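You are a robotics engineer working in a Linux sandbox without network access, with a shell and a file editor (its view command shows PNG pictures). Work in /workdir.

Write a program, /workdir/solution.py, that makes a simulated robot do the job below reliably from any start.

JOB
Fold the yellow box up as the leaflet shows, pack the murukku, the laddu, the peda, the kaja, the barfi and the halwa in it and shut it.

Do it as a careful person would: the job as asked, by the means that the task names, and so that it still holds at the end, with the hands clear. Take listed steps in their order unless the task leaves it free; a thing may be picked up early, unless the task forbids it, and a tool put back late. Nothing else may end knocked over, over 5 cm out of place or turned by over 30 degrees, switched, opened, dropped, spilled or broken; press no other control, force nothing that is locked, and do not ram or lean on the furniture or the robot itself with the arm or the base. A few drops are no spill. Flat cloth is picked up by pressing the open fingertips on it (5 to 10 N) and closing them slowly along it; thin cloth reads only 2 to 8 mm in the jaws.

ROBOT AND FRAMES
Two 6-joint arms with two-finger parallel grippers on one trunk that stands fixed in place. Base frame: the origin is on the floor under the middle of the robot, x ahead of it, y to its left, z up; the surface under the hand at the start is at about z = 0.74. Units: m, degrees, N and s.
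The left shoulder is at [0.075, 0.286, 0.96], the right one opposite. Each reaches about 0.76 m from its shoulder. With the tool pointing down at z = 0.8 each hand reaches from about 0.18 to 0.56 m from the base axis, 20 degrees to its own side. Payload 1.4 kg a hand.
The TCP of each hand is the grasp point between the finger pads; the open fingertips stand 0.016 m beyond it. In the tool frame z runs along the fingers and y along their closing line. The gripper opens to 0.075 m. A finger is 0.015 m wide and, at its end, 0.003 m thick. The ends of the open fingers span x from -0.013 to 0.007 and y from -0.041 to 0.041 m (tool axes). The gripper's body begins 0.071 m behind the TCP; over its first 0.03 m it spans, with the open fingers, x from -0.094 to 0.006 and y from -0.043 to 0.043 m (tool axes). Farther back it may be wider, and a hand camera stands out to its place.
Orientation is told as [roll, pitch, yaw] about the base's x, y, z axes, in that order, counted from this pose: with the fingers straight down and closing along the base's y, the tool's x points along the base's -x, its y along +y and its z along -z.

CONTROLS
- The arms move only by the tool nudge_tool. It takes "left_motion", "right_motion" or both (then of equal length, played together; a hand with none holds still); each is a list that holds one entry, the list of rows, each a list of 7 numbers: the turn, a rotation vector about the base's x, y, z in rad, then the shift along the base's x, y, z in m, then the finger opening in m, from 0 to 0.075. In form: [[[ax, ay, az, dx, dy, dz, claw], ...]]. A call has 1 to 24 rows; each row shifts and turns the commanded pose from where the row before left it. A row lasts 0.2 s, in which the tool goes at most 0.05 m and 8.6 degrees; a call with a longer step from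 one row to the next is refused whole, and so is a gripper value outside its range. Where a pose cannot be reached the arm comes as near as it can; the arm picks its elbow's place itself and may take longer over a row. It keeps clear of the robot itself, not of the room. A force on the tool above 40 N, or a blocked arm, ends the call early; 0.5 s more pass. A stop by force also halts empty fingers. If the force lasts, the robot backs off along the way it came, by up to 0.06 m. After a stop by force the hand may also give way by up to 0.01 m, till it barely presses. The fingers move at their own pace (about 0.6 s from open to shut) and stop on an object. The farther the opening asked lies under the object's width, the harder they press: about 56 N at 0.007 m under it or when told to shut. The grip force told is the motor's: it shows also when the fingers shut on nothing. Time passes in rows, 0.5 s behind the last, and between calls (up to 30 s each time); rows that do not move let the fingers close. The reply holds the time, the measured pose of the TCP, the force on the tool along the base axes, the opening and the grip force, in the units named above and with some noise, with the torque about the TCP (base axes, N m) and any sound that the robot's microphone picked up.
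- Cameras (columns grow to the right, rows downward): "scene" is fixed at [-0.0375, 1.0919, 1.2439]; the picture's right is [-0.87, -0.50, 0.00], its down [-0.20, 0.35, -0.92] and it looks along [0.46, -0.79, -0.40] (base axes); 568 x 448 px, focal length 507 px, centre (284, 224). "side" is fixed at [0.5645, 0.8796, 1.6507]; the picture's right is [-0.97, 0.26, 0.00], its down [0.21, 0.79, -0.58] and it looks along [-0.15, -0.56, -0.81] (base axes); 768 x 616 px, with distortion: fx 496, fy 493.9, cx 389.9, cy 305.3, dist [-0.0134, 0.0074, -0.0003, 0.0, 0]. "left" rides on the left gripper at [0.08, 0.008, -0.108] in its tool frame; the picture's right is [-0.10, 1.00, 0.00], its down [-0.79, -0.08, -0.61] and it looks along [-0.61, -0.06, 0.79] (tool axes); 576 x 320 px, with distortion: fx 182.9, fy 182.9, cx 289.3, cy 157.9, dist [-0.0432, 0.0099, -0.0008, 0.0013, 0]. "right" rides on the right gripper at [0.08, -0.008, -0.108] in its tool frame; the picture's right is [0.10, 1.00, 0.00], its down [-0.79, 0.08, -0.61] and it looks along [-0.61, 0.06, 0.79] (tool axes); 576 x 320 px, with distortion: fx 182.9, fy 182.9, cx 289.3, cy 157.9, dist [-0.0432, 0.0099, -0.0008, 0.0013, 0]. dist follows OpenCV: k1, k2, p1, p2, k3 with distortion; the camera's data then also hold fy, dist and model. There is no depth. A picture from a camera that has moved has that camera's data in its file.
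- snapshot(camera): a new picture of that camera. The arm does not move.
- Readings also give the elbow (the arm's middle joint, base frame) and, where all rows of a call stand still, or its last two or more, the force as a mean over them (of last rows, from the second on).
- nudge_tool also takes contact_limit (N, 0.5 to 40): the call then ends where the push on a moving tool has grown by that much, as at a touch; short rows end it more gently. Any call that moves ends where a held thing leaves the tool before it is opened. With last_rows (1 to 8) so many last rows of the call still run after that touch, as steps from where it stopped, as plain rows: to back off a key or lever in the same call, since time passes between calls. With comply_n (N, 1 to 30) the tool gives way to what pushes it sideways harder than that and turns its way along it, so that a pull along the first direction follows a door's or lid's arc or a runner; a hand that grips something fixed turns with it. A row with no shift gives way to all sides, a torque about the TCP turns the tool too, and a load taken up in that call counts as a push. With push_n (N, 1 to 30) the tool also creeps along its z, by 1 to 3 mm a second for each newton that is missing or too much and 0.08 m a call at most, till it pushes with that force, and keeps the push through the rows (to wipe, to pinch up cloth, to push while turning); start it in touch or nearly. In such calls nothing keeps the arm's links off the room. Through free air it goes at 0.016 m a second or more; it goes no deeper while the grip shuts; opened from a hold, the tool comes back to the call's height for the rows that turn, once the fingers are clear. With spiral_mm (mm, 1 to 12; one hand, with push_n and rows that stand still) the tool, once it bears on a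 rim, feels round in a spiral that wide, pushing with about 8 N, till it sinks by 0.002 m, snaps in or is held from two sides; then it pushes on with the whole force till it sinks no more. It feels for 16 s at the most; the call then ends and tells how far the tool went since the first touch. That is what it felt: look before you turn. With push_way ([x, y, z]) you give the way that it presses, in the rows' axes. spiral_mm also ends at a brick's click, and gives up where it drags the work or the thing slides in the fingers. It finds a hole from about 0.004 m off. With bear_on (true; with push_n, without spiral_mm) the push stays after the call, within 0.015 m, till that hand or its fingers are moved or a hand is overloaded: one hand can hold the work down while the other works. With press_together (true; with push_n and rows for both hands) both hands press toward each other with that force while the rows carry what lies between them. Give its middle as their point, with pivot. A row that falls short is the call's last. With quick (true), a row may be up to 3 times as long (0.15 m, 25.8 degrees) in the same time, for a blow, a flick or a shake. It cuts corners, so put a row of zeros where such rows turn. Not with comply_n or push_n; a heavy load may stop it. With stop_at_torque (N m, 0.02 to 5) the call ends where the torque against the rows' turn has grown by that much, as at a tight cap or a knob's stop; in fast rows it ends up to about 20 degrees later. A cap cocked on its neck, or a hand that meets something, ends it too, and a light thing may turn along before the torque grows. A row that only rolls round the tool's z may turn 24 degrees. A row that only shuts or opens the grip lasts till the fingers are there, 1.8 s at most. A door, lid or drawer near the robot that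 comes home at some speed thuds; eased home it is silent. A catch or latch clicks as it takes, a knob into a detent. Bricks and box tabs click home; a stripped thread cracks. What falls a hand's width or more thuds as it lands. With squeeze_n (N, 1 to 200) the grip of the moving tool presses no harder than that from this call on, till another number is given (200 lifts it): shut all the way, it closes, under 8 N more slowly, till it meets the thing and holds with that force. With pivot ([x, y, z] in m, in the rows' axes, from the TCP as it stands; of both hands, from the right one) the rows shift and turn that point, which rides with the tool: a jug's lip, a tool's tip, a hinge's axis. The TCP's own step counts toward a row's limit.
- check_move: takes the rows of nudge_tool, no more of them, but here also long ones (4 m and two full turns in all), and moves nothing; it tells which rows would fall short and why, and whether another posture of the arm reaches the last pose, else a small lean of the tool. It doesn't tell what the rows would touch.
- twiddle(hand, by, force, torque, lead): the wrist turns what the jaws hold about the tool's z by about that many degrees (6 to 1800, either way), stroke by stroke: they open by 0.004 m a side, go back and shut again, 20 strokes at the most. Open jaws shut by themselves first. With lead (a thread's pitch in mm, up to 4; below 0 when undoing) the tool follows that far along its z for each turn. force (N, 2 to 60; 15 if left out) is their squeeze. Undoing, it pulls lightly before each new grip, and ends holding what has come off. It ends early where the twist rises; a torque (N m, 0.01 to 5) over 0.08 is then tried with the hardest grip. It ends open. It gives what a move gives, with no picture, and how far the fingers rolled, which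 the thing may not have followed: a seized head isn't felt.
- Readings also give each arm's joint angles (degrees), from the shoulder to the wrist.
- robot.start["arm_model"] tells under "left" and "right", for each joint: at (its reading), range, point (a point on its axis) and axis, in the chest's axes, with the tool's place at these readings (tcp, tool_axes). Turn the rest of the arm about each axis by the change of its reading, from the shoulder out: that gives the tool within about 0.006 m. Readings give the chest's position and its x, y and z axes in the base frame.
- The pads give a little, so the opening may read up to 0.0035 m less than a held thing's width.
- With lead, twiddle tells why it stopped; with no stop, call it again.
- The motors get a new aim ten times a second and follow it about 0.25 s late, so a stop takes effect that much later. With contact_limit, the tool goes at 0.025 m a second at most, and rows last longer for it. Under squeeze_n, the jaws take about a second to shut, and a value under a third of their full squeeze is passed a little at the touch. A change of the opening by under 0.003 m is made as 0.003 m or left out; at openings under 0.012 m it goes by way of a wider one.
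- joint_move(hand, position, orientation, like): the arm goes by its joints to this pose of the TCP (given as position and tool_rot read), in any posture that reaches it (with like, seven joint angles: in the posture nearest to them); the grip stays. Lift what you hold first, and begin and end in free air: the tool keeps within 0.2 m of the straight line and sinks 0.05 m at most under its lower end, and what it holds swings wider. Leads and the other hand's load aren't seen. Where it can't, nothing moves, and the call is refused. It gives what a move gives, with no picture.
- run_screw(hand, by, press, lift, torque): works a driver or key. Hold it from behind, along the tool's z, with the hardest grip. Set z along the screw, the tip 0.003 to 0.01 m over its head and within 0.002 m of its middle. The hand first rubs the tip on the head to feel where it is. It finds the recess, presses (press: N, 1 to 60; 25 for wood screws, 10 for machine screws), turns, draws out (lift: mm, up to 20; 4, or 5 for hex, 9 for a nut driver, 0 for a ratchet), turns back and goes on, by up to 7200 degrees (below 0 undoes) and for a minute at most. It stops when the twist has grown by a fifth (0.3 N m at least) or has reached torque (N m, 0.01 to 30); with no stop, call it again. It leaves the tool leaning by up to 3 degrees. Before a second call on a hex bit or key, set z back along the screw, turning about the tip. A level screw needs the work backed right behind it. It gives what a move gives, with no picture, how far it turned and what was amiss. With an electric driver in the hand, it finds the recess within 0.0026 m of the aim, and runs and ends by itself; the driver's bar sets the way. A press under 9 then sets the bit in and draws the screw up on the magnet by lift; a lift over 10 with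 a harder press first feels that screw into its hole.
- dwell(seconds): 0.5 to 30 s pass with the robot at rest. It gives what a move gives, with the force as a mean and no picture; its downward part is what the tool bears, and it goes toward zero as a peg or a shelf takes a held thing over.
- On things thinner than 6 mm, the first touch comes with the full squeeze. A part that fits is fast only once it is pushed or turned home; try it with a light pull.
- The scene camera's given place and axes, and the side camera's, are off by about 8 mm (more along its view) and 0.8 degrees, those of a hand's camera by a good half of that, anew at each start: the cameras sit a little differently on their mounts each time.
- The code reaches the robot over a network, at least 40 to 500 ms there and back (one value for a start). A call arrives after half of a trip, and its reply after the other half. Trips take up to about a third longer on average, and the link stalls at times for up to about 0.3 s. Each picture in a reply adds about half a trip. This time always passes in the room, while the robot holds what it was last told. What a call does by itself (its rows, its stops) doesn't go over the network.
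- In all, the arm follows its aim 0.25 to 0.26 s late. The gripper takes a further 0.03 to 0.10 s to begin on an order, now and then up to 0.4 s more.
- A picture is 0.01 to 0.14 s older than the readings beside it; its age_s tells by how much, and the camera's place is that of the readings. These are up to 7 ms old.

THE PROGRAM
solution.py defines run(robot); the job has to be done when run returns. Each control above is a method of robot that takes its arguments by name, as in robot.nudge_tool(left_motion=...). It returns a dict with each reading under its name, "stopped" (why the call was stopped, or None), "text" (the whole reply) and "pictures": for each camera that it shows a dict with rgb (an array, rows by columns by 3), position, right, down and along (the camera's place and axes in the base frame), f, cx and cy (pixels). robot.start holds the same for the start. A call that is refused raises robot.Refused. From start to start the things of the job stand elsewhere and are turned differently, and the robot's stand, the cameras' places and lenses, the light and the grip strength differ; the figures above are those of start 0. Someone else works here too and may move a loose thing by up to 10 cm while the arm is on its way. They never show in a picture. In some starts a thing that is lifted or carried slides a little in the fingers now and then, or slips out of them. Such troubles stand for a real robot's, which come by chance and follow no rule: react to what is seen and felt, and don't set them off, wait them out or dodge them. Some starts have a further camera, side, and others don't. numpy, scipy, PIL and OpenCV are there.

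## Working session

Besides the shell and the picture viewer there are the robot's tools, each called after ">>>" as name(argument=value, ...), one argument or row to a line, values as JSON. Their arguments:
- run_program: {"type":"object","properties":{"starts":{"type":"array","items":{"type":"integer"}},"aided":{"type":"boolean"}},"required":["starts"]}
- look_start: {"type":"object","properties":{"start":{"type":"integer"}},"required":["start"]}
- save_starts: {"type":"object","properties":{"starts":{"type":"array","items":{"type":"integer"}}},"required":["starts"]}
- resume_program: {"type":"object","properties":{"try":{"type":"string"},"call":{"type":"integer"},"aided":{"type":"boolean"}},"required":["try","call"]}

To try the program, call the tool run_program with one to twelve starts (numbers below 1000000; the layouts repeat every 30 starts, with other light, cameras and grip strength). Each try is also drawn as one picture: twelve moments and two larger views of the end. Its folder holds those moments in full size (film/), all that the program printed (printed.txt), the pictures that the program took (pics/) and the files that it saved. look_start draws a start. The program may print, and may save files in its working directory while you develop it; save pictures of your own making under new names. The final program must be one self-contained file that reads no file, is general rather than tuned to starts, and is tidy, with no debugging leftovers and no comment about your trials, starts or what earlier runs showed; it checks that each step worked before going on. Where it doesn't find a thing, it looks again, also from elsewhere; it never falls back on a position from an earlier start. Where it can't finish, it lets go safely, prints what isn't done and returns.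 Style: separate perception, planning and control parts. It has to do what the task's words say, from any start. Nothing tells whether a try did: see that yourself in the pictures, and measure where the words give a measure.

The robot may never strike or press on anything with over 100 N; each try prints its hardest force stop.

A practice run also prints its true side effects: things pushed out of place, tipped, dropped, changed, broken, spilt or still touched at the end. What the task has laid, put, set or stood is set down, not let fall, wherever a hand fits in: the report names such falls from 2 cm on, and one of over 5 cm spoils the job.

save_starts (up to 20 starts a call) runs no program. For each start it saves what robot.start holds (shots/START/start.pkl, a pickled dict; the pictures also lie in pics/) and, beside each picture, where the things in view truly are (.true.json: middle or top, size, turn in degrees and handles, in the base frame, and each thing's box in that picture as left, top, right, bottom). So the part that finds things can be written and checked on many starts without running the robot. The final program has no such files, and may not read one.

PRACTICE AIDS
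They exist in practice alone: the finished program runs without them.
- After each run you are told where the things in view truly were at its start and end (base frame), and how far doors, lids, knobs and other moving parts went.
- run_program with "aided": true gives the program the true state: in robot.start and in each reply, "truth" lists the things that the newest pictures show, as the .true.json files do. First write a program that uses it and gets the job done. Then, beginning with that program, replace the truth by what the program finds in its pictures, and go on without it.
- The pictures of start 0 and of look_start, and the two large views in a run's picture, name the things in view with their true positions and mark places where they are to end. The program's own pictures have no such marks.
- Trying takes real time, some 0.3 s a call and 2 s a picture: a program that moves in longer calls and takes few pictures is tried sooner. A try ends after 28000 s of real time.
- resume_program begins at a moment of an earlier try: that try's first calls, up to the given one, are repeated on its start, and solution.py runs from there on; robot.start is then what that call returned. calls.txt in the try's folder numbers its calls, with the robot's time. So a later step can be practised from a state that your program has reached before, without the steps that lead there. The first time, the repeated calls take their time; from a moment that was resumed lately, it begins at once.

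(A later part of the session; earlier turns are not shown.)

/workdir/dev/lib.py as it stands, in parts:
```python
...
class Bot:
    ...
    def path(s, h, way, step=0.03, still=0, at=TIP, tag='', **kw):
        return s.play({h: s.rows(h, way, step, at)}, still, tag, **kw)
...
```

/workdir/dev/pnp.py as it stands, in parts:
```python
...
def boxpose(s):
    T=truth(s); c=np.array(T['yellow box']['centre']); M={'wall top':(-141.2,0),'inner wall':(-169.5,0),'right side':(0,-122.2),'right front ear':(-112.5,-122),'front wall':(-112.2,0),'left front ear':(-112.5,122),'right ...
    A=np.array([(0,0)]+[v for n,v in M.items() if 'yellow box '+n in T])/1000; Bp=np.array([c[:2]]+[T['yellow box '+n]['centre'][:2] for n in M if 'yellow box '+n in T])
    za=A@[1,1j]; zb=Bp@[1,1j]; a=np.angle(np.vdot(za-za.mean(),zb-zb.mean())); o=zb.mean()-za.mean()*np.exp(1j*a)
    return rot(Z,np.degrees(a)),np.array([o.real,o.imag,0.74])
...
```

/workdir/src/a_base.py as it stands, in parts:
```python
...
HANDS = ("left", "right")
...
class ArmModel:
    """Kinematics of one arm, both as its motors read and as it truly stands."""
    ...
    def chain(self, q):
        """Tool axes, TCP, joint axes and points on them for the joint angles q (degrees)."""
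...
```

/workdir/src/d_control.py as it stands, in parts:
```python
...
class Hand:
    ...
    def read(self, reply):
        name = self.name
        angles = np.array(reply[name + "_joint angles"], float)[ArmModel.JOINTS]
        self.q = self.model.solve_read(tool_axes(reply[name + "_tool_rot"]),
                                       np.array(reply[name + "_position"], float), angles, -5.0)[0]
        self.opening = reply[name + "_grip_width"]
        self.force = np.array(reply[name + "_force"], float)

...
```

```bash
cd /workdir && cat src/a_base.py src/d_control.py dev/devtools.py tools/exp.sh dev/exp_4.py
```

```text
"""Fold the yellow snack box, pack the six sweets into it and shut it."""
import cv2
import numpy as np
from scipy.spatial.transform import Rotation

# ======================================================================== geometry

X, Y, Z = np.eye(3)
HANDS = ("left", "right")
TABLE_Z = 0.74
DOWN = np.diag([-1.0, 1.0, -1.0])   # tool axes with the fingers straight down
WIDE = 0.075                        # largest finger opening


def unit(v):
    v = np.asarray(v, float)
    return v / np.linalg.norm(v)


def cross(a, b):
    a, b = np.asarray(a), np.asarray(b)
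    return a[..., [1, 2, 0]] * b[..., [2, 0, 1]] - a[..., [2, 0, 1]] * b[..., [1, 2, 0]]


def exp_rot(vector):
    """Rotation matrix of a rotation vector (rad)."""
    return cv2.Rodrigues(np.array(vector, float))[0]


def log_rot(matrix):
    """Rotation vector (rad) of a rotation matrix."""
    return Rotation.from_matrix(matrix).as_rotvec()


def rot(axis, degrees):
    return exp_rot(unit(axis) * np.radians(degrees))


def tool_axes(roll_pitch_yaw):
    return Rotation.from_euler("xyz", roll_pitch_yaw, degrees=True).as_matrix() @ DOWN


def fingertip(side=0, opening=0.0):
    """End of one finger's inner face (side +-1), or the point between both ends (0), in tool axes."""
    return np.array([0.0, side * opening / 2, 0.016])


class ArmModel:
    """Kinematics of one arm, both as its motors read and as it truly stands."""

    JOINTS = [0, 1, 3, 4, 5, 6]
    SAG = np.array([0.0, 0.05, 0.0, 0.56, 0.6, 0.0])          # degrees per N m of weight
    PLAY = np.array([0.17, 0.07, 0.0, 0.03, 0.09, 0.07])      # degrees that a link trails its motor
    # errors: joint zeros (6), shift and tilt of the base (3 + 2), shift and turn of the camera (3 + 3)
    ERROR_MEAN = np.r_[np.zeros(10), np.radians(-0.5), np.zeros(6)]
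    ERROR_SPREAD = np.r_[np.radians([0.3, 0.5, 0.5, 3.0, 0.6, 2.5]), 0.010, 0.005, 0.005,
                         np.radians([0.4, 0.4]), [0.005] * 3, np.radians([0.35] * 3)]

    def __init__(self, description, chest):
        self.home = np.array(description["at"], float)[self.JOINTS]
        self.limits = np.array(description["range"], float)[self.JOINTS]
        self.points = np.array(description["point"], float)[self.JOINTS] + chest
        self.axes = np.array([unit(description["axis"][j]) for j in self.JOINTS])
        self.tcp = np.array(description["tcp"], float) + chest
        self.tool = Rotation.from_matrix(np.array(description["tool_axes"], float).T).as_matrix()
        self.base = self.points[0]
        self.errors = self.ERROR_MEAN.copy()

    def chain(self, q):
        """Tool axes, TCP, joint axes and points on them for the joint angles q (degrees)."""
        turn, shift, axes, points = np.eye(3), np.zeros(3), [], []
        for axis, point, angle in zip(self.axes, self.points, np.radians(q - self.home)):
            axes.append(turn @ axis)
            points.append(turn @ point + shift)
            turn = turn @ exp_rot(axis * angle)
            shift = points[-1] - turn @ point
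        return turn @ self.tool, turn @ self.tcp + shift, np.array(axes), np.array(points)

    def true_pose(self, q, way=0.0, errors=None):
        """Tool axes and TCP as they truly are when the motors read q, having last turned that way."""
        errors = self.errors if errors is None else errors
        tool, tcp, axes, points = self.chain(q)
        centres = np.array([points[0], (points[1] + points[2]) / 2, (points[2] + points[3]) / 2,
                            points[4], points[5], tcp + tool @ [-0.044, 0.0, -0.085]])
        weights = 9.8 * np.array([0.0, 1.3, 0.9, 0.45, 0.35, 0.55])[:, None]
        levers = np.cumsum((weights * centres)[::-1], 0)[::-1] - np.cumsum(weights[::-1], 0)[::-1] * points
        torques = (axes * cross(levers, -Z)).sum(1)
        tool, tcp = self.chain(q + np.degrees(errors[:6]) + self.SAG * torques - self.PLAY * way)[:2]
        tilt = exp_rot([errors[9], errors[10], 0.0])
        return tilt @ tool, self.base + tilt @ (tcp - self.base) + errors[6:9]

    def solve_read(self, tool, tcp, q, margin=0.0):
        """Joint angles near q at which the pose reads as given, and by how much (m) they miss it."""
        for _ in range(40):
            now, place, axes, points = self.chain(q)
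            miss = np.r_[tcp - place, 0.2 * log_rot(tool @ now.T)]
            if miss @ miss < 1e-10:
                break
            jacobian = np.vstack([cross(axes, place - points).T, 0.2 * axes.T])
            step = np.degrees(np.linalg.solve(jacobian.T @ jacobian + 1e-5 * np.eye(6), jacobian.T @ miss))
            moved = np.clip(q + step * min(1.0, 20.0 / np.abs(step).max()),
                            self.limits[:, 0] + margin, self.limits[:, 1] - margin)
            if np.abs(moved - q).max() < 1e-3:
                break
            q = moved
        return q, float(np.linalg.norm(miss))

    def solve(self, tool, tcp, q, margin=2.5):
        """Joint angles near q at which the tool truly has this pose, and by how much they miss it."""
        for _ in range(3):
            read_tool, read_tcp = self.chain(q)[:2]
            true_tool, true_tcp = self.true_pose(q)
            before = q
            q, miss = self.solve_read(tool @ true_tool.T @ read_tool, tcp + read_tcp - true_tcp, q, margin)
            if np.abs(q - before).max() < 1.0:
                break
        return q, miss


# ======================================================================== control

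class Failure(Exception):
    """A step did not work."""


class Hand:
    """One arm: turns wanted true poses into rows of nudge_tool, making up for the joints' friction."""

    STIFFNESS = np.array([80.0, 80.0, 80.0, 10.0, 10.0, 10.0])   # N m per rad

    def __init__(self, name, start):
        self.name = name
        self.model = ArmModel(start["arm_model"][name], np.array(start["chest position"], float))
        self.lag = np.array([0.3, 1.1, 0.9, 0.8, 0.85, 0.65])    # degrees that a joint trails its command
        self.way = np.zeros(6)                                    # the way each joint last turned
        self.read(start)
        self.grip = float(np.clip(self.opening, 0.0, WIDE))
        self.restart()

    def restart(self):
        """Take the measured pose as the commanded one, as the robot does after a stop."""
        self.aim = self.q.copy()                                  # joint angles last wanted
        self.sent = self.model.chain(self.q)[:2]                  # pose last commanded
        self.push = np.zeros(3)                                   # force last wanted

    def read(self, reply):
        name = self.name
        angles = np.array(reply[name + "_joint angles"], float)[ArmModel.JOINTS]
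        self.q = self.model.solve_read(tool_axes(reply[name + "_tool_rot"]),
                                       np.array(reply[name + "_position"], float), angles, -5.0)[0]
        self.opening = reply[name + "_grip_width"]
        self.force = np.array(reply[name + "_force"], float)

    def pose(self):
        return self.model.true_pose(self.q, self.way)

    def tip(self, side=0):
        tool, tcp = self.pose()
        return tcp + tool @ fingertip(side, self.opening)

    def row(self, q, push, point):
        """The row that takes the joints to q while the tool's point pushes with that force."""
        self.way = np.clip(self.way + (q - self.aim) / 0.06, -1.0, 1.0)
        tool, tcp, axes, points = self.model.chain(q)
        torques = cross(axes, tcp + tool @ point - points) @ push
        command = q + self.lag * self.way + np.degrees(torques / self.STIFFNESS)
        command = np.clip(command, self.model.limits[:, 0] + 1.2, self.model.limits[:, 1] - 1.2)
        tool, tcp = self.model.chain(command)[:2]
        row = [*log_rot(tool @ self.sent[0].T), *(tcp - self.sent[1]), self.grip]
        self.aim, self.sent, self.push, self.command = q, (tool, tcp), push, command
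        return [float(value) for value in row]

    def rows(self, place=None, tool=None, grip=None, side=0, push=(0.0, 0.0, 0.0), step=0.03, count=1):
        """Rows that take a fingertip straight to that place while the tool turns to these axes."""
        tool0, tcp0 = self.model.true_pose(self.aim)
        place0, push0 = tcp0 + tool0 @ fingertip(side, self.grip), self.push
        shift = np.zeros(3) if place is None else place - place0
        turn = np.zeros(3) if tool is None else log_rot(tool @ tool0.T)
        self.grip = self.grip if grip is None else grip
        point = fingertip(side, self.grip)
        count = int(np.ceil(max(count, (np.linalg.norm(shift) + 0.04 * np.linalg.norm(turn)) / step,
                                np.linalg.norm(turn) / 0.1)))
        rows = []
        for part in np.arange(1, count + 1) / count:
            axes = exp_rot(turn * part) @ tool0
            q, miss = self.model.solve(axes, place0 + shift * part - axes @ point, self.aim)
            if miss > 0.003:
                print("out of reach", self.name, (place0 + shift * part).round(3), q.round(0), round(miss, 3))
            rows.append(self.row(q, push0 + (np.array(push) - push0) * part, point))
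        return rows


class Rig:
    """The robot: both hands and the cameras."""

    def __init__(self, robot):
        self.robot = robot
        self.hands = {name: Hand(name, robot.start) for name in HANDS}
        self.left, self.right = self.hands["left"], self.hands["right"]

    def play(self, rows, rest=1, **options):
        """Run the rows of one or both hands together, followed by some rows at rest."""
        count = max(len(part) for part in rows.values()) + rest
        table = np.array([part + [[0.0] * 6 + [hand.grip]] * (count - len(part)) for hand, part in rows.items()])
        size = np.maximum(np.linalg.norm(table[..., :3], axis=2) / 0.148, np.linalg.norm(table[..., 3:6], axis=2) / 0.049)
        splits = np.maximum(1, np.ceil(size.max(0))).astype(int)
        table[..., :6] /= splits[:, None]
        table = np.repeat(table, splits, axis=1)
        for first in range(0, table.shape[1], 24):
            motions = {hand.name + "_motion": [part[first:first + 24].tolist()] for hand, part in zip(rows, table)}
            reply = self.robot.nudge_tool(**motions, **options)
            for hand in self.hands.values():
                hand.read(reply)
            if reply["stopped"]:
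                for hand in self.hands.values():
                    hand.restart()
                break
        return reply

    def move(self, hand, place=None, tool=None, rest=1, **how):
        return self.play({hand: hand.rows(place, tool, **how)}, rest)


import pickle, sys, time, os
np.set_printoptions(precision=1, suppress=True, linewidth=220)
class Spy:
    """wraps the robot: remembers truth, logs"""
    def __init__(s, robot):
        s.r = robot; s.start = robot.start; s.Refused = robot.Refused; s.T = {}; s.now = {}; s.n = 0; s.note(robot.start); s.out = open('log.txt', 'w'); s.last = robot.start
    def note(s, r):
        if 'truth' in r: s.now = {t['name'].replace('yellow box ', ''): t for t in r['truth']}; s.T.update(s.now)
    def say(s, *a): print(*a, file=s.out, flush=True)
    def __getattr__(s, name):
        def call(**kw):
            r = getattr(s.r, name)(**kw); s.n += 1; s.note(r)
            if 't' in r: s.last = r
            return r
        return call
    def angles(s):
        b = s.now.get('yellow box')
        if not b: return ''
        return f"| {b['centre'][0]*1000:.0f},{b['centre'][1]*1000:.0f},{b['centre'][2]*1000-741:.0f} y{b['yaw']+90:.0f} t{b['tilt']} " + ' '.join(f"{''.join(w[0] for w in n.split())}={t['now']:.0f}" for n, t in sorted(s.now.items()) if abs(t.get('now', 0)) > 0.4)
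def fmt(v, d=0): return ','.join(f'{x:.{d}f}' for x in v)
class DevRig(Rig):
    tag = ''; frame = (np.eye(3), np.zeros(3)); data = []
    def play(s, rows, rest=1, **kw):
        r = Rig.play(s, rows, rest, **kw); Rb, c = s.frame
        extra = {k: str(v)[:90] for k, v in r.items() if not k.startswith(('left_', 'right_', 'chest', 'left j', 'right j', 'stops so', 'stopped in')) and k not in ('text', 't', 'truth', 'pictures') and v}
        for h in rows:
            R, p = h.model.true_pose(h.aim); side = getattr(h, 'side', 0); want = p + R @ fingertip(side, h.grip)
            s.robot.say(f"#{s.robot.n} {s.tag} {h.name[0]} aim {fmt(Rb.T@(want-c)*1000)} err {fmt(Rb.T@(h.tip(side)-want)*1000,1)} F {fmt(Rb.T@h.force)} g{h.opening*1000:.0f}", s.robot.angles(), extra or '')
            s.data.append((h.name, h.q, h.aim, h.command, h.way, h.force, r[h.name + '_moment'], s.tag))
        pickle.dump(s.data, open('data.pkl', 'wb'))
        return r
    def snap(s, *cams):
        for c in cams: r = s.robot.snapshot(camera=c); s.robot.say(f'#{s.robot.n} snap', c, s.robot.angles())
        return r['pictures'][c]
_rows = Hand.rows
def rows2(s, place=None, tool=None, **kw):
    s.side = kw.get('side', 0); return _rows(s, place, tool, **kw)
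Hand.rows = rows2
def setup(robot, start=0, state=None):
    spy = Spy(robot); errs, Rb, c = pickle.load(open(f'/workdir/dev/cal{start}.pkl', 'rb'))
    if state: spy.start = pickle.load(open(f'/workdir/shots/{start}/start.pkl', 'rb'))
    rig = DevRig(spy)
    for h in HANDS: rig.hands[h].model.errors = errs[h]
    if state:
        spy.n, st = pickle.load(open('/workdir/runs/' + state, 'rb'))
        for h in HANDS: rig.hands[h].__dict__.update(st[h])
    rig.frame = (Rb, c)
    return rig, Rb, (lambda u, v, z: rig.frame[1] + rig.frame[0] @ np.array([u, v, z]) / 1000)
def save(rig):
    pickle.dump((rig.robot.n, {h: {k: v for k, v in rig.hands[h].__dict__.items() if k != 'model'} for h in HANDS}), open(f'state{rig.robot.n}.pkl', 'wb')); rig.robot.say('SAVED', rig.robot.n)
#!/bin/bash
# exp.sh name < body : builds a dev solution.py
cd /workdir; cat > dev/exp_$1.py; cat src/a_base.py src/d_control.py dev/devtools.py dev/exp_$1.py > solution.py; python3 -m py_compile solution.py; date
def run(robot):
    rig, Rb, B = setup(robot, 9); L, R = rig.left, rig.right
    rig.move(L, B(0, 84, 60), Rb @ DOWN, grip=0.068, side=-1)
    rig.move(L, B(0, 84, 12), Rb @ rot(X, -2.5) @ DOWN, side=-1, step=0.01); rig.snap('left')
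    rig.move(L, B(0, 84, 3), side=-1, step=0.002)
    rig.move(L, side=-1, push=-14 * Z, count=5); rig.snap('left')
    L.grip = 0.055; rig.tag = 'close'; rig.play({L: []}, rest=3, squeeze_n=9); L.grip = L.opening; rig.snap('left')
    g = L.opening; p = L.tip(-1); p[2] = 0.743
    for a in (3, 8, 14, 20, 27, 34):
        rig.tag = f'roll{a}'; L.grip = g
        rows = L.rows(p, Rb @ rot(X, a) @ DOWN, side=-1, push=-14 * Z, count=3)
        for r in rows: r[6] = 0.055
        L.grip = 0.055; rig.play({L: rows})
    rig.snap('left'); L.grip = g
    rig.tag = 'rel'; rig.move(L, p, side=-1, count=3); rig.move(L, p + 0.004 * Z, side=-1, grip=WIDE, count=3)
    rig.move(L, B(0, 88, 8), Rb @ DOWN, side=-1, step=0.01); rig.snap('left')
    rig.move(L, B(0, 88, 3), side=-1, push=-8 * Z, count=5)
    save(rig)
    rig.play({L: []}, rest=1, squeeze_n=25)
    for g in (0.06, 0.05, 0.04, 0.03, 0.02, 0.012):
        rig.tag = 'close'; rig.move(L, B(0, 88, 3), side=-1, push=-8 * Z, grip=g, count=2)
    rig.tag = 'rel'; rig.move(L, B(0, 88, 8), side=-1, grip=0.04, count=2); rig.snap('left')
    H = B(0, 96.5, 1.5)
    for a in (90, 105, 115, 125):
        rig.tag = 'pinch'; rig.move(L, H + 0.025 * Z, Rb @ DOWN, step=0.01); rig.move(L, grip=0, count=4)
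        rig.tag = f'to{a}'; Q = Rb @ rot(X, a - 90); rig.move(L, H + Q @ (0.025 * Z), Q @ DOWN, step=0.003, count=6, push=-3 * Z)
        rig.tag = 'rel'; rig.move(L, grip=0.05, count=4)
    rig.move(L, B(0, 96, 100), Rb @ DOWN); rig.move(L, rest=20)
    rig.snap('side', 'left'); save(rig)
```

```bash
cd /workdir && cat dev/pnp.py dev/kfit.py dev/offcal.py tools/mont.py tools/rect.py; ls start0/pics pics view | head -60
```

```text
import sys; sys.path.insert(0,'/workdir/dev'); sys.path.insert(0,'/workdir/tools')
from lib import *; import cv2; from rect import proj,truth
from scipy.ndimage import map_coordinates
half=[(-194.3,0),(-194.3,36),(-197.2,37),(-197.2,71),(-194.3,72),(-194.3,91.5),(-144.3,94.2),(-143,99.5),(-143,136),(-124,146.3),(-85,146.3),(-85,148),(85,148),(85,146.3),(123,146.3),(143,136),(143,99.5),(144.7,94),(151.5,108.5),(170,124.5),(193,135.3),(279,135.3),(295.4,93),(302,92),(302,87.7),(345,75.7),(345,0)]
poly=np.array(half+[(u,-v) for u,v in half[-2:0:-1]])/1000
pts=[];nrm=[]
for a,b in zip(poly,np.roll(poly,-1,0)):
    L=np.linalg.norm(b-a)
    if L<0.015: continue
    t=(b-a)/L
    for s in np.arange(0.003,L-0.002,0.003): pts.append(a+t*s); nrm.append([-t[1],t[0]])
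pts=np.c_[pts,np.full(len(pts),0.003)]; nrm=np.c_[nrm,np.zeros(len(pts))]
def yel(rgb):
    f=cv2.GaussianBlur(rgb.astype(np.float32),(0,0),0.7); return (f[...,1]-f[...,2])/(f[...,1]+f[...,2]+8)
def gmask(p,R,t,g):
    m=np.zeros(p['rgb'].shape[:2],np.uint8)
    parts=[[(x,y,z) for x in(0.006,-0.05) for y in(-.046,.046) for z in(-0.057,-0.12)]]
    for s in(-1,1): parts.append([(0.004,s*g/2,0.018),(-0.01,s*g/2,0.018),(0.006,s*(g/2+0.022),-0.06),(0.006,s*g/2,-0.06),(-0.09,s*g/2,-0.055),(-0.09,s*(g/2+0.02),-0.06)])
    for P in parts: cv2.fillConvexPoly(m,cv2.convexHull(proj(p,t+np.array(P)@R.T).astype(np.int32)),1)
    return cv2.dilate(m,np.ones((19,19),np.uint8))
def moved(p,x):
    Rd=Rot.from_rotvec(x[3:]).as_matrix(); q=dict(p); q['position']=p['position']+x[:3]
    for k in('right','down','along'): q[k]=Rd@p[k]
    return q
def pnp(p,m,W,N):
    Yl=yel(p['rgb']); x=np.zeros(6); H,Wd=Yl.shape
    lin=p['rgb'].astype(np.float32); D=lin[...,0]-lin[...,2]
    for rad in (30,25,20,14,10,6,4,3,3,3):
        q=moved(p,x); c=(W-q['position'])@q['along']; d=np.linalg.norm(W-q['position'],axis=1)
        a=proj(q,W); T=np.c_[N[:,1],-N[:,0],N[:,2]]; t=proj(q,W+T*1e-3)-a; t/=np.linalg.norm(t,axis=1)[:,None]; n=np.c_[-t[:,1],t[:,0]]
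        n*=np.sign(((proj(q,W+N*1e-3)-a)*n).sum(1))[:,None]
        s=np.arange(-rad,rad+.1,0.5); L=a[:,None]+n[:,None]*s[None,:,None]-0.5
        pr=map_coordinates(Yl,[L[...,1],L[...,0]],order=1); bad=map_coordinates(m,[L[...,1],L[...,0]],order=0,cval=1)>0
        gr=pr[:,:-4]-pr[:,4:]; gr[bad[:,:-4]|bad[:,4:]]=0
        k=gr.argmax(1); gm=gr.max(1); ok=(gm>0.12)&(c/d>0.45)&(k>0)&(k<gr.shape[1]-1)
        if rad<5:
            pr=map_coordinates(D,[L[...,1],L[...,0]],order=1); gr=pr[:,:-4]-pr[:,4:]; k=gr.argmax(1); gm=gr.max(1); ok&=~bad.any(1)&(k>0)&(k<gr.shape[1]-1)
        i=np.where(ok)[0]; g0,g1,g2=gr[i,k[i]-1],gm[i],gr[i,k[i]+1]; off=s[k[i]+2]+0.25*(g0-g2)/(g0-2*g1+g2-1e-9)
        Jm=np.stack([((proj(moved(p,x+e*1e-4),W[i])-a[i])*n[i]).sum(1)/1e-4 for e in np.eye(6)],1)
        pri=np.diag(1/np.array([.02]*3+[.1]*3)**2); dx=np.zeros(6); sg=max(0.5,rad/6)
        for it in range(8):
            w=1/(1+((off-Jm@dx)/sg/(3 if it<2 else 1))**2)/sg**2/4; A=Jm.T@(Jm*w[:,None])+pri; dx=np.linalg.solve(A,Jm.T@(w*off)-pri@x)
        x=x+dx
    pnp.obs=(i,a[i]+n[i]*off[:,None],n[i]); return x,len(i),np.median(np.abs(off-Jm@dx)),np.linalg.inv(A)
def boxpose(s):
    T=truth(s); c=np.array(T['yellow box']['centre']); M={'wall top':(-141.2,0),'inner wall':(-169.5,0),'right side':(0,-122.2),'right front ear':(-112.5,-122),'front wall':(-112.2,0),'left front ear':(-112.5,122),'right back ear':(111.6,-122.1),'left side':(0,122.2)}
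    A=np.array([(0,0)]+[v for n,v in M.items() if 'yellow box '+n in T])/1000; Bp=np.array([c[:2]]+[T['yellow box '+n]['centre'][:2] for n in M if 'yellow box '+n in T])
    za=A@[1,1j]; zb=Bp@[1,1j]; a=np.angle(np.vdot(za-za.mean(),zb-zb.mean())); o=zb.mean()-za.mean()*np.exp(1j*a)
    return rot(Z,np.degrees(a)),np.array([o.real,o.imag,0.74])
if __name__=='__main__':
  for run in sys.argv[1:]:
    st,D=pickle.load(open(f'/workdir/runs/{run}/cal.pkl','rb')); Rb,c=boxpose(int(run.split('start')[1])%30); out=[]
    u,v=np.meshgrid(np.arange(-0.21,0.36,0.0003),np.arange(0.16,-0.16,-0.0003)); G=np.stack([u,v,u*0+0.003],-1)@Rb.T+c; acc=0; ws=1e-9
    for h,r,p,_,_ in D:
        R=rpy2R(r[h+'_tool_rot']); t=np.array(r[h+'_position']); m=gmask(p,R,t,r[h+'_grip_width'])
        x,n,res,C=pnp(p,m,pts@Rb.T+c,nrm@Rb.T); out.append((h,r,{k:v for k,v in p.items() if k!='rgb'},x,n,res,C,pnp.obs))
        if 0:
            q=moved(p,x); mp=(proj(q,G)-0.5).astype(np.float32); d=G-q['position']; dist=np.linalg.norm(d,axis=-1)
            w=(cv2.remap(1-m,mp[...,0],mp[...,1],0)*((d@q['along'])/dist>0.5)*(d[...,2]/dist)**4/dist**4)[...,None]
            acc=acc+w*cv2.remap(p['rgb'],mp[...,0],mp[...,1],cv2.INTER_CUBIC); ws=ws+w
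    pickle.dump(out,open(f'/workdir/runs/{run}/pnp.pkl','wb'))
from pnp import *
def skew(v): return np.array([[0,-v[2],v[1]],[v[2],0,-v[0]],[-v[1],v[0],0]])
for run in sys.argv[1:]:
    st,D=pickle.load(open(f'/workdir/runs/{run}/cal.pkl','rb')); O=pickle.load(open(f'/workdir/runs/{run}/pnp.pkl','rb'))
    for h in HANDS:
      k=Kin(st['arm_model'][h],np.array(st['chest position']))
      for model in ['moB','mogB','mobB','mogbB']:
        M=[];Yv=[];Ws=[];TT=[];prev=None
        for (hh,r,p,x,n_,res,C,_),d in zip(O,D):
            if hh!=h: continue
            q=np.array(r[h+'_joint angles'])[J]; R,t,A,P=k.chain(q); sg=np.zeros(6)
            if prev is not None:
                rv=rotvec(R@prev[0].T); qi,_=k.ik(Rot.from_rotvec(rv*0.85).as_matrix()@prev[0],prev[1]+(t-prev[1])*0.85,q); sg=np.tanh((q-qi)/0.5)
            prev=(R,t)
            if res>0.3 or n_<120: continue
            Jc=np.vstack([np.cross(A,p['position']-P).T,A.T]); cols=[np.kron(np.eye(2),R)]
            coms=[(1,(P[1]+P[2])/2,1.3),(2,(P[2]+P[3])/2,0.9),(3,P[4],0.45),(4,P[5],0.35),(5,t+R@[-0.044,0,-0.085],0.55)]
            tau=np.array([sum(A[j]@np.cross(cm-P[j],[0,0,-9.8*ms]) for l,cm,ms in coms if l>=j) for j in range(6)])
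            if 'o' in model: cols.append(Jc[:,:5])
            if 'g' in model: cols.append((Jc*tau)[:,1:5])
            if 'b' in model: cols.append(Jc*sg)
            if 'B' in model: cols.append(np.block([[np.eye(3),-skew(p['position']-P[0])[:,:2]],[np.zeros((3,3)),np.eye(3)[:,:2]]]))
            M.append(np.hstack(cols)); Yv.append(x); Ws.append(np.linalg.cholesky(np.linalg.inv(C+np.diag([.0005]*3+[.002]*3)**2)).T); TT.append(np.c_[np.eye(3),-skew(t+R@TIP-p['position'])])
        w=np.ones(len(M))
        for it in range(6):
            th=np.linalg.lstsq(np.vstack([a*W@m for a,W,m in zip(w,Ws,M)]),np.concatenate([a*W@y for a,W,y in zip(w,Ws,Yv)]),rcond=None)[0]
            chi=np.array([np.linalg.norm(W@(y-m@th)) for W,y,m in zip(Ws,Yv,M)]); w=1/np.sqrt(1+(chi/np.median(chi)/2)**2)
        E=np.array([y-m@th for y,m in zip(Yv,M)]); Et=np.array([T@e for T,e in zip(TT,E)])
        print(run,h,model,len(M),'chi %.1f'%np.median(chi),'tip',(np.median(abs(Et),0)*1480).round(1),'rot',np.degrees(np.median(abs(E[:,3:]),0)*1.48).round(2))
        if model in('mogbB',): print('    ',(th[:3]*1000).round(1),np.degrees(th[3:6]).round(2),np.degrees(th[6:11]).round(2),np.degrees(th[11:15]).round(2),np.degrees(th[15:21]).round(2),(th[21:24]*1000).round(1),np.degrees(th[24:]).round(2))
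exec(open('/workdir/src/a_base.py').read())
import pickle,sys; sys.path.insert(0,'/workdir/dev')
from pnp import boxpose
from scipy.optimize import least_squares
for run,s in (('004_start0',0),('004_start9',9)):
    st,D=pickle.load(open(f'/workdir/runs/{run}/cal.pkl','rb')); O=pickle.load(open(f'/workdir/runs/{run}/pnp.pkl','rb')); errs={}
    for h in HANDS:
        m=ArmModel(st['arm_model'][h],np.array(st['chest position'])); obs=[]
        for hh,r,p,x,n_,res,C,_ in O:
            if hh!=h or res>0.3: continue
            R=tool_axes(r[h+'_tool_rot']); t=np.array(r[h+'_position']); q=m.solve_read(R,t,np.array(r[h+'_joint angles'])[m.JOINTS],-5)[0]
            obs.append((q,R,R.T@(p['position']-t),p['position'],x,np.linalg.cholesky(np.linalg.inv(C+np.diag([.0007]*3+[.003]*3)**2)).T))
        def f(z):
            e=m.ERROR_MEAN+z*m.ERROR_SPREAD; out=[z]
            for q,R,off,pos,x,W in obs:
                Rt,pt=m.true_pose(q,0,e); out.append(W@(np.r_[pt+Rt@(off+e[11:14])-pos,log_rot(Rt@exp_rot(e[14:])@R.T)]-x))
            return np.concatenate(out)
        sol=least_squares(f,np.zeros(17),loss='soft_l1',diff_step=1e-3,x_scale=1); errs[h]=m.ERROR_MEAN+sol.x*m.ERROR_SPREAD; print(s,h,sol.x.round(1),np.std(sol.fun).round(2))
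    pickle.dump((errs,*boxpose(s)),open(f'/workdir/dev/cal{s}.pkl','wb'))
#!/usr/bin/env python3
"""mont.py [run|last] glob-or-indices... [-c cols] [-w width] [-crop x0,y0,x1,y1] [-s a:b:c]: montage of a run's pictures -> view/a.png"""
import sys,glob,cv2,numpy as np,os,argparse
ap=argparse.ArgumentParser(); ap.add_argument('run'); ap.add_argument('pat',nargs='+'); ap.add_argument('-c',type=int,default=3); ap.add_argument('-w',type=int,default=480); ap.add_argument('-crop'); ap.add_argument('-s',default=':'); ap.add_argument('-o',default='a')
a=ap.parse_args()
run=sorted(glob.glob('/workdir/runs/*'))[-1] if a.run=='last' else sorted(glob.glob('/workdir/runs/'+a.run+('' if 'start' in a.run else '*')))[0]
fs=[f for p in a.pat for f in sorted(glob.glob(f'{run}/{p}' if '/' in p else f'{run}/pics/*{p}*.png'))]
fs=eval(f'fs[{a.s}]') if ':' in a.s else [fs[int(i)] for i in a.s.split(',')]
ims=[]
for f in fs:
    im=cv2.imread(f)
    if a.crop: x0,y0,x1,y1=map(int,a.crop.split(',')); im=im[y0:y1,x0:x1]
    im=cv2.resize(im,(a.w,int(a.w*im.shape[0]/im.shape[1])),interpolation=cv2.INTER_CUBIC if a.w>im.shape[1] else cv2.INTER_AREA)
    im=(255*(im/255.)**0.7).astype(np.uint8); cv2.putText(im,os.path.basename(f)[:-4],(3,14),0,0.5,(0,0,255),1); ims.append(im)
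rows=[]
for i in range(0,len(ims),a.c):
    r=ims[i:i+a.c]; H=max(m.shape[0] for m in r); r=[np.pad(m,((0,H-m.shape[0]),(0,0),(0,0))) for m in r]; r+= [r[0]*0]*(a.c-len(r)); rows.append(np.hstack(r))
cv2.imwrite(f'/workdir/view/{a.o}.png',np.vstack(rows)); print(run,len(fs))
import pickle,json,glob,numpy as np,cv2
def proj(p,P):
    R=np.array([p['right'],p['down'],p['along']]); c=(P-p['position'])@R.T
    x=c[...,0]/c[...,2]; y=c[...,1]/c[...,2]
    if 'dist' in p:
        k1,k2,p1,p2,k3=p['dist']; r2=x*x+y*y; g=1+k1*r2+k2*r2**2+k3*r2**3
        x,y=x*g+2*p1*x*y+p2*(r2+2*x*x), y*g+p1*(r2+2*y*y)+2*p2*x*y
    return np.stack([p['f']*x+p['cx'],p.get('fy',p['f'])*y+p['cy']],-1)
def truth(s):
    th={}
    for f in glob.glob(f'/workdir/shots/{s}/pics/*.true.json'):
        for t in json.load(open(f))['things']: th[t['name']]=t
    return th
def rect(s,cam,res=0.0005):
    p=pickle.load(open(f'/workdir/shots/{s}/start.pkl','rb'))['pictures'][cam]
    t=truth(s)['yellow box']; a=np.radians(t['yaw']+90); c=np.array(t['centre'])
    u,v=np.meshgrid(np.arange(-0.26,0.42,res),np.arange(0.19,-0.19,-res))
    P=np.stack([c[0]+u*np.cos(a)-v*np.sin(a),c[1]+u*np.sin(a)+v*np.cos(a),u*0+0.743],-1)
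    m=proj(p,P).astype(np.float32)
    return cv2.remap(p['rgb'],m[...,0]-0.5,m[...,1]-0.5,cv2.INTER_CUBIC)
if __name__=='__main__':
    M=np.vstack([rect(13,'side'),rect(10,'side')])
    cv2.imwrite('/workdir/view/a.png',np.clip(M[:,:,::-1]*1.4,0,255))
pics:

start0/pics:
000_left.json
000_left.png
000_right.json
000_right.png
000_scene.json
000_scene.png
000_side.json
000_side.png

view:
a.png
left0.png
left1.png
right0.png
right1.png
scene0.png
scene1.png
side0.png
side1.png
```

View /workdir/start0/pics/000_side.png

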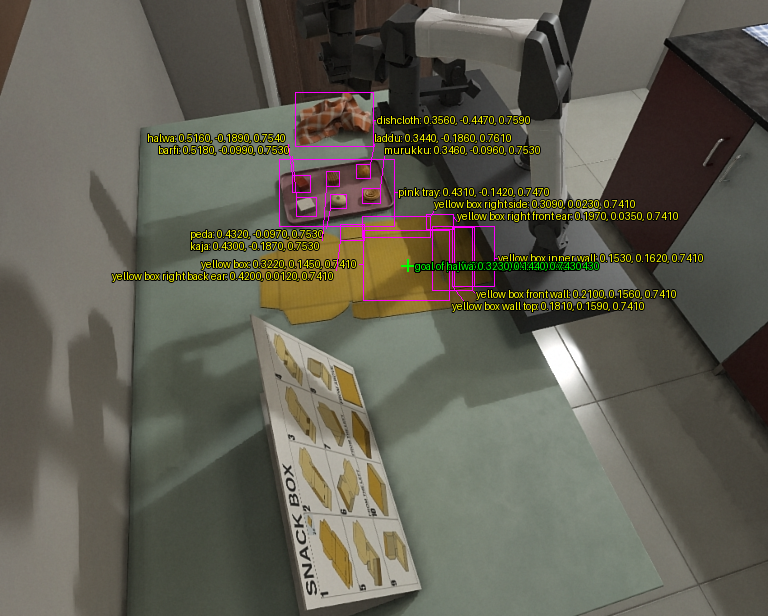

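View /workdir/start0/pics/000_scene.png

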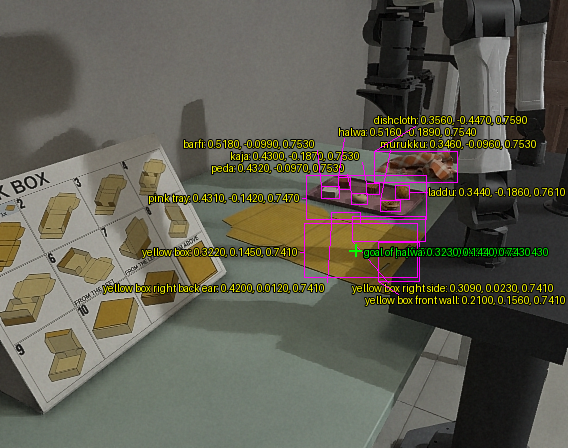

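```bash
cd /workdir && python3 -c "
import pickle,numpy as np
np.set_printoptions(precision=4,suppress=True,linewidth=200)
exec(open('src/a_base.py').read())
for s in (0,9,13):
  d=pickle.load(open(f'shots/{s}/start.pkl','rb'))
  print(s,d['chest position'],d['chest axes'])
  for h in HANDS:
    a=d['arm_model'][h]
    m=ArmModel(a,np.array(d['chest position']))
    if s==0:
      print(h,a['at'],a['range'])
    R,t,A,P=m.chain(np.array([0,0,90,0,90,0.]))
    if s<10: print(np.c_[A,P]); print(R.round(3).tolist(),t)
    else: print(P[0])
import sys; sys.path.insert(0,'dev'); from pnp import boxpose
for s in range(30):
  R,c=boxpose(s); print(s,c[:2].round(3),round(np.degrees(np.arctan2(R[1,0],R[0,0]))),end=' | ')
"

```

```text
0 [-0.0001, -0.0, 0.9599] [[1.0, 0.0, 0.0], [0.0, 1.0, 0.0], [0.0, 0.0, 1.0]]
left [42.74, 15.1, 0.0, 80.3, 84.3, 90.13, 42.2] [[-148.0, 173.0], [-88.0, 118.0], [0.0, 0.0], [2.0, 175.0], [-88.0, 88.0], [2.0, 178.0], [-118.0, 118.0]]
[[ 0.      0.     -1.      0.0599  0.3     0.919 ]
 [ 0.      1.      0.      0.0799  0.3     0.9599]
 [ 0.      1.     -0.      0.0799  0.3     1.2239]
 [ 0.      1.     -0.      0.3248  0.3     1.2839]
 [ 0.     -0.      1.      0.3988  0.3     1.3235]
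 [-1.      0.     -0.      0.4341  0.2999  1.284 ]]
[[0.0, 0.0, 1.0], [0.0, 1.0, -0.0], [-1.0, 0.0, 0.0]] [0.5652 0.2999 1.24  ]
right [13.6, 9.88, 0.0, 92.47, 77.64, 89.94, 13.14] [[-148.0, 173.0], [-88.0, 118.0], [0.0, 0.0], [2.0, 175.0], [-88.0, 88.0], [2.0, 178.0], [-118.0, 118.0]]
[[ 0.      0.      1.      0.0599 -0.3     0.919 ]
 [-0.0001  1.      0.      0.0799 -0.3     0.9599]
 [-0.0001  1.     -0.      0.0798 -0.2999  1.2239]
 [-0.0001  1.     -0.      0.3249 -0.2999  1.2839]
 [ 0.      0.     -1.      0.3989 -0.2999  1.3234]
 [ 1.      0.0001 -0.      0.4342 -0.3     1.284 ]]
[[-0.0, -0.0, 1.0], [-0.0, 1.0, 0.0], [-1.0, -0.0, -0.0]] [ 0.5652 -0.3     1.2399]
9 [-0.0001, -0.0001, 0.9601] [[1.0, 0.0, 0.0], [0.0, 1.0, 0.0], [0.0, 0.0, 1.0]]
[[ 0.      0.     -1.      0.0599  0.2999  0.9192]
 [-0.      1.      0.      0.0799  0.2998  0.9601]
 [-0.      1.     -0.      0.0799  0.2999  1.2241]
 [-0.      1.     -0.      0.3249  0.2999  1.2841]
 [-0.0001 -0.      1.      0.3989  0.2999  1.3235]
 [-1.     -0.0001 -0.      0.4342  0.2999  1.2841]]
[[0.0, -0.0, 1.0], [-0.0, 1.0, 0.0], [-1.0, -0.0, 0.0]] [0.5651 0.3    1.2401]
[[ 0.      0.      1.      0.0599 -0.3001  0.9192]
 [ 0.      1.      0.      0.0799 -0.3001  0.9601]
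 [ 0.      1.     -0.      0.0799 -0.3     1.2241]
 [ 0.      1.     -0.      0.3249 -0.3001  1.2841]
 [-0.      0.     -1.      0.3989 -0.3001  1.3236]
 [ 1.      0.0001 -0.0001  0.4342 -0.3001  1.2841]]
[[-0.0, -0.0, 1.0], [-0.0, 1.0, 0.0], [-1.0, -0.0, -0.0]] [ 0.5652 -0.3001  1.2401]
13 [0.0001, 0.0001, 0.96] [[1.0, 0.0004, 0.0], [-0.0004, 1.0, 0.0], [0.0, 0.0, 1.0]]
[0.0601 0.3001 0.9191]
[ 0.0601 -0.2999  0.9191]
0 [0.322 0.145] -6 | 1 [0.296 0.237] 22 | 2 [0.44  0.181] -1 | 3 [0.392 0.19 ] 14 | 4 [0.367 0.193] 10 | 5 [0.417 0.126] 0 | 6 [0.366 0.212] -16 | 7 [0.421 0.207] -1 | 8 [0.361 0.054] -6 | 9 [0.363 0.128] 8 | 10 [0.339 0.229] 13 | 11 [0.33  0.158] 16 | 12 [0.322 0.02 ] 7 | 13 [0.382 0.035] 2 | 14 [0.374 0.035] -4 | 15 [0.4   0.052] 12 | 16 [0.357 0.077] -6 | 17 [0.361 0.094] 3 | 18 [0.414 0.252] -5 | 19 [0.429 0.189] 12 | 20 [0.348 0.247] 2 | 21 [0.396 0.086] 22 | 22 [0.445 0.159] 10 | 23 [0.318 0.036] 4 | 24 [0.305 0.247] 10 | 25 [0.359 0.074] -3 | 26 [0.408 0.092] 11 | 27 [0.423 0.19 ] 14 | 28 [0.381 0.189] -10 | 29 [0.354 0.194] 5 | 
```

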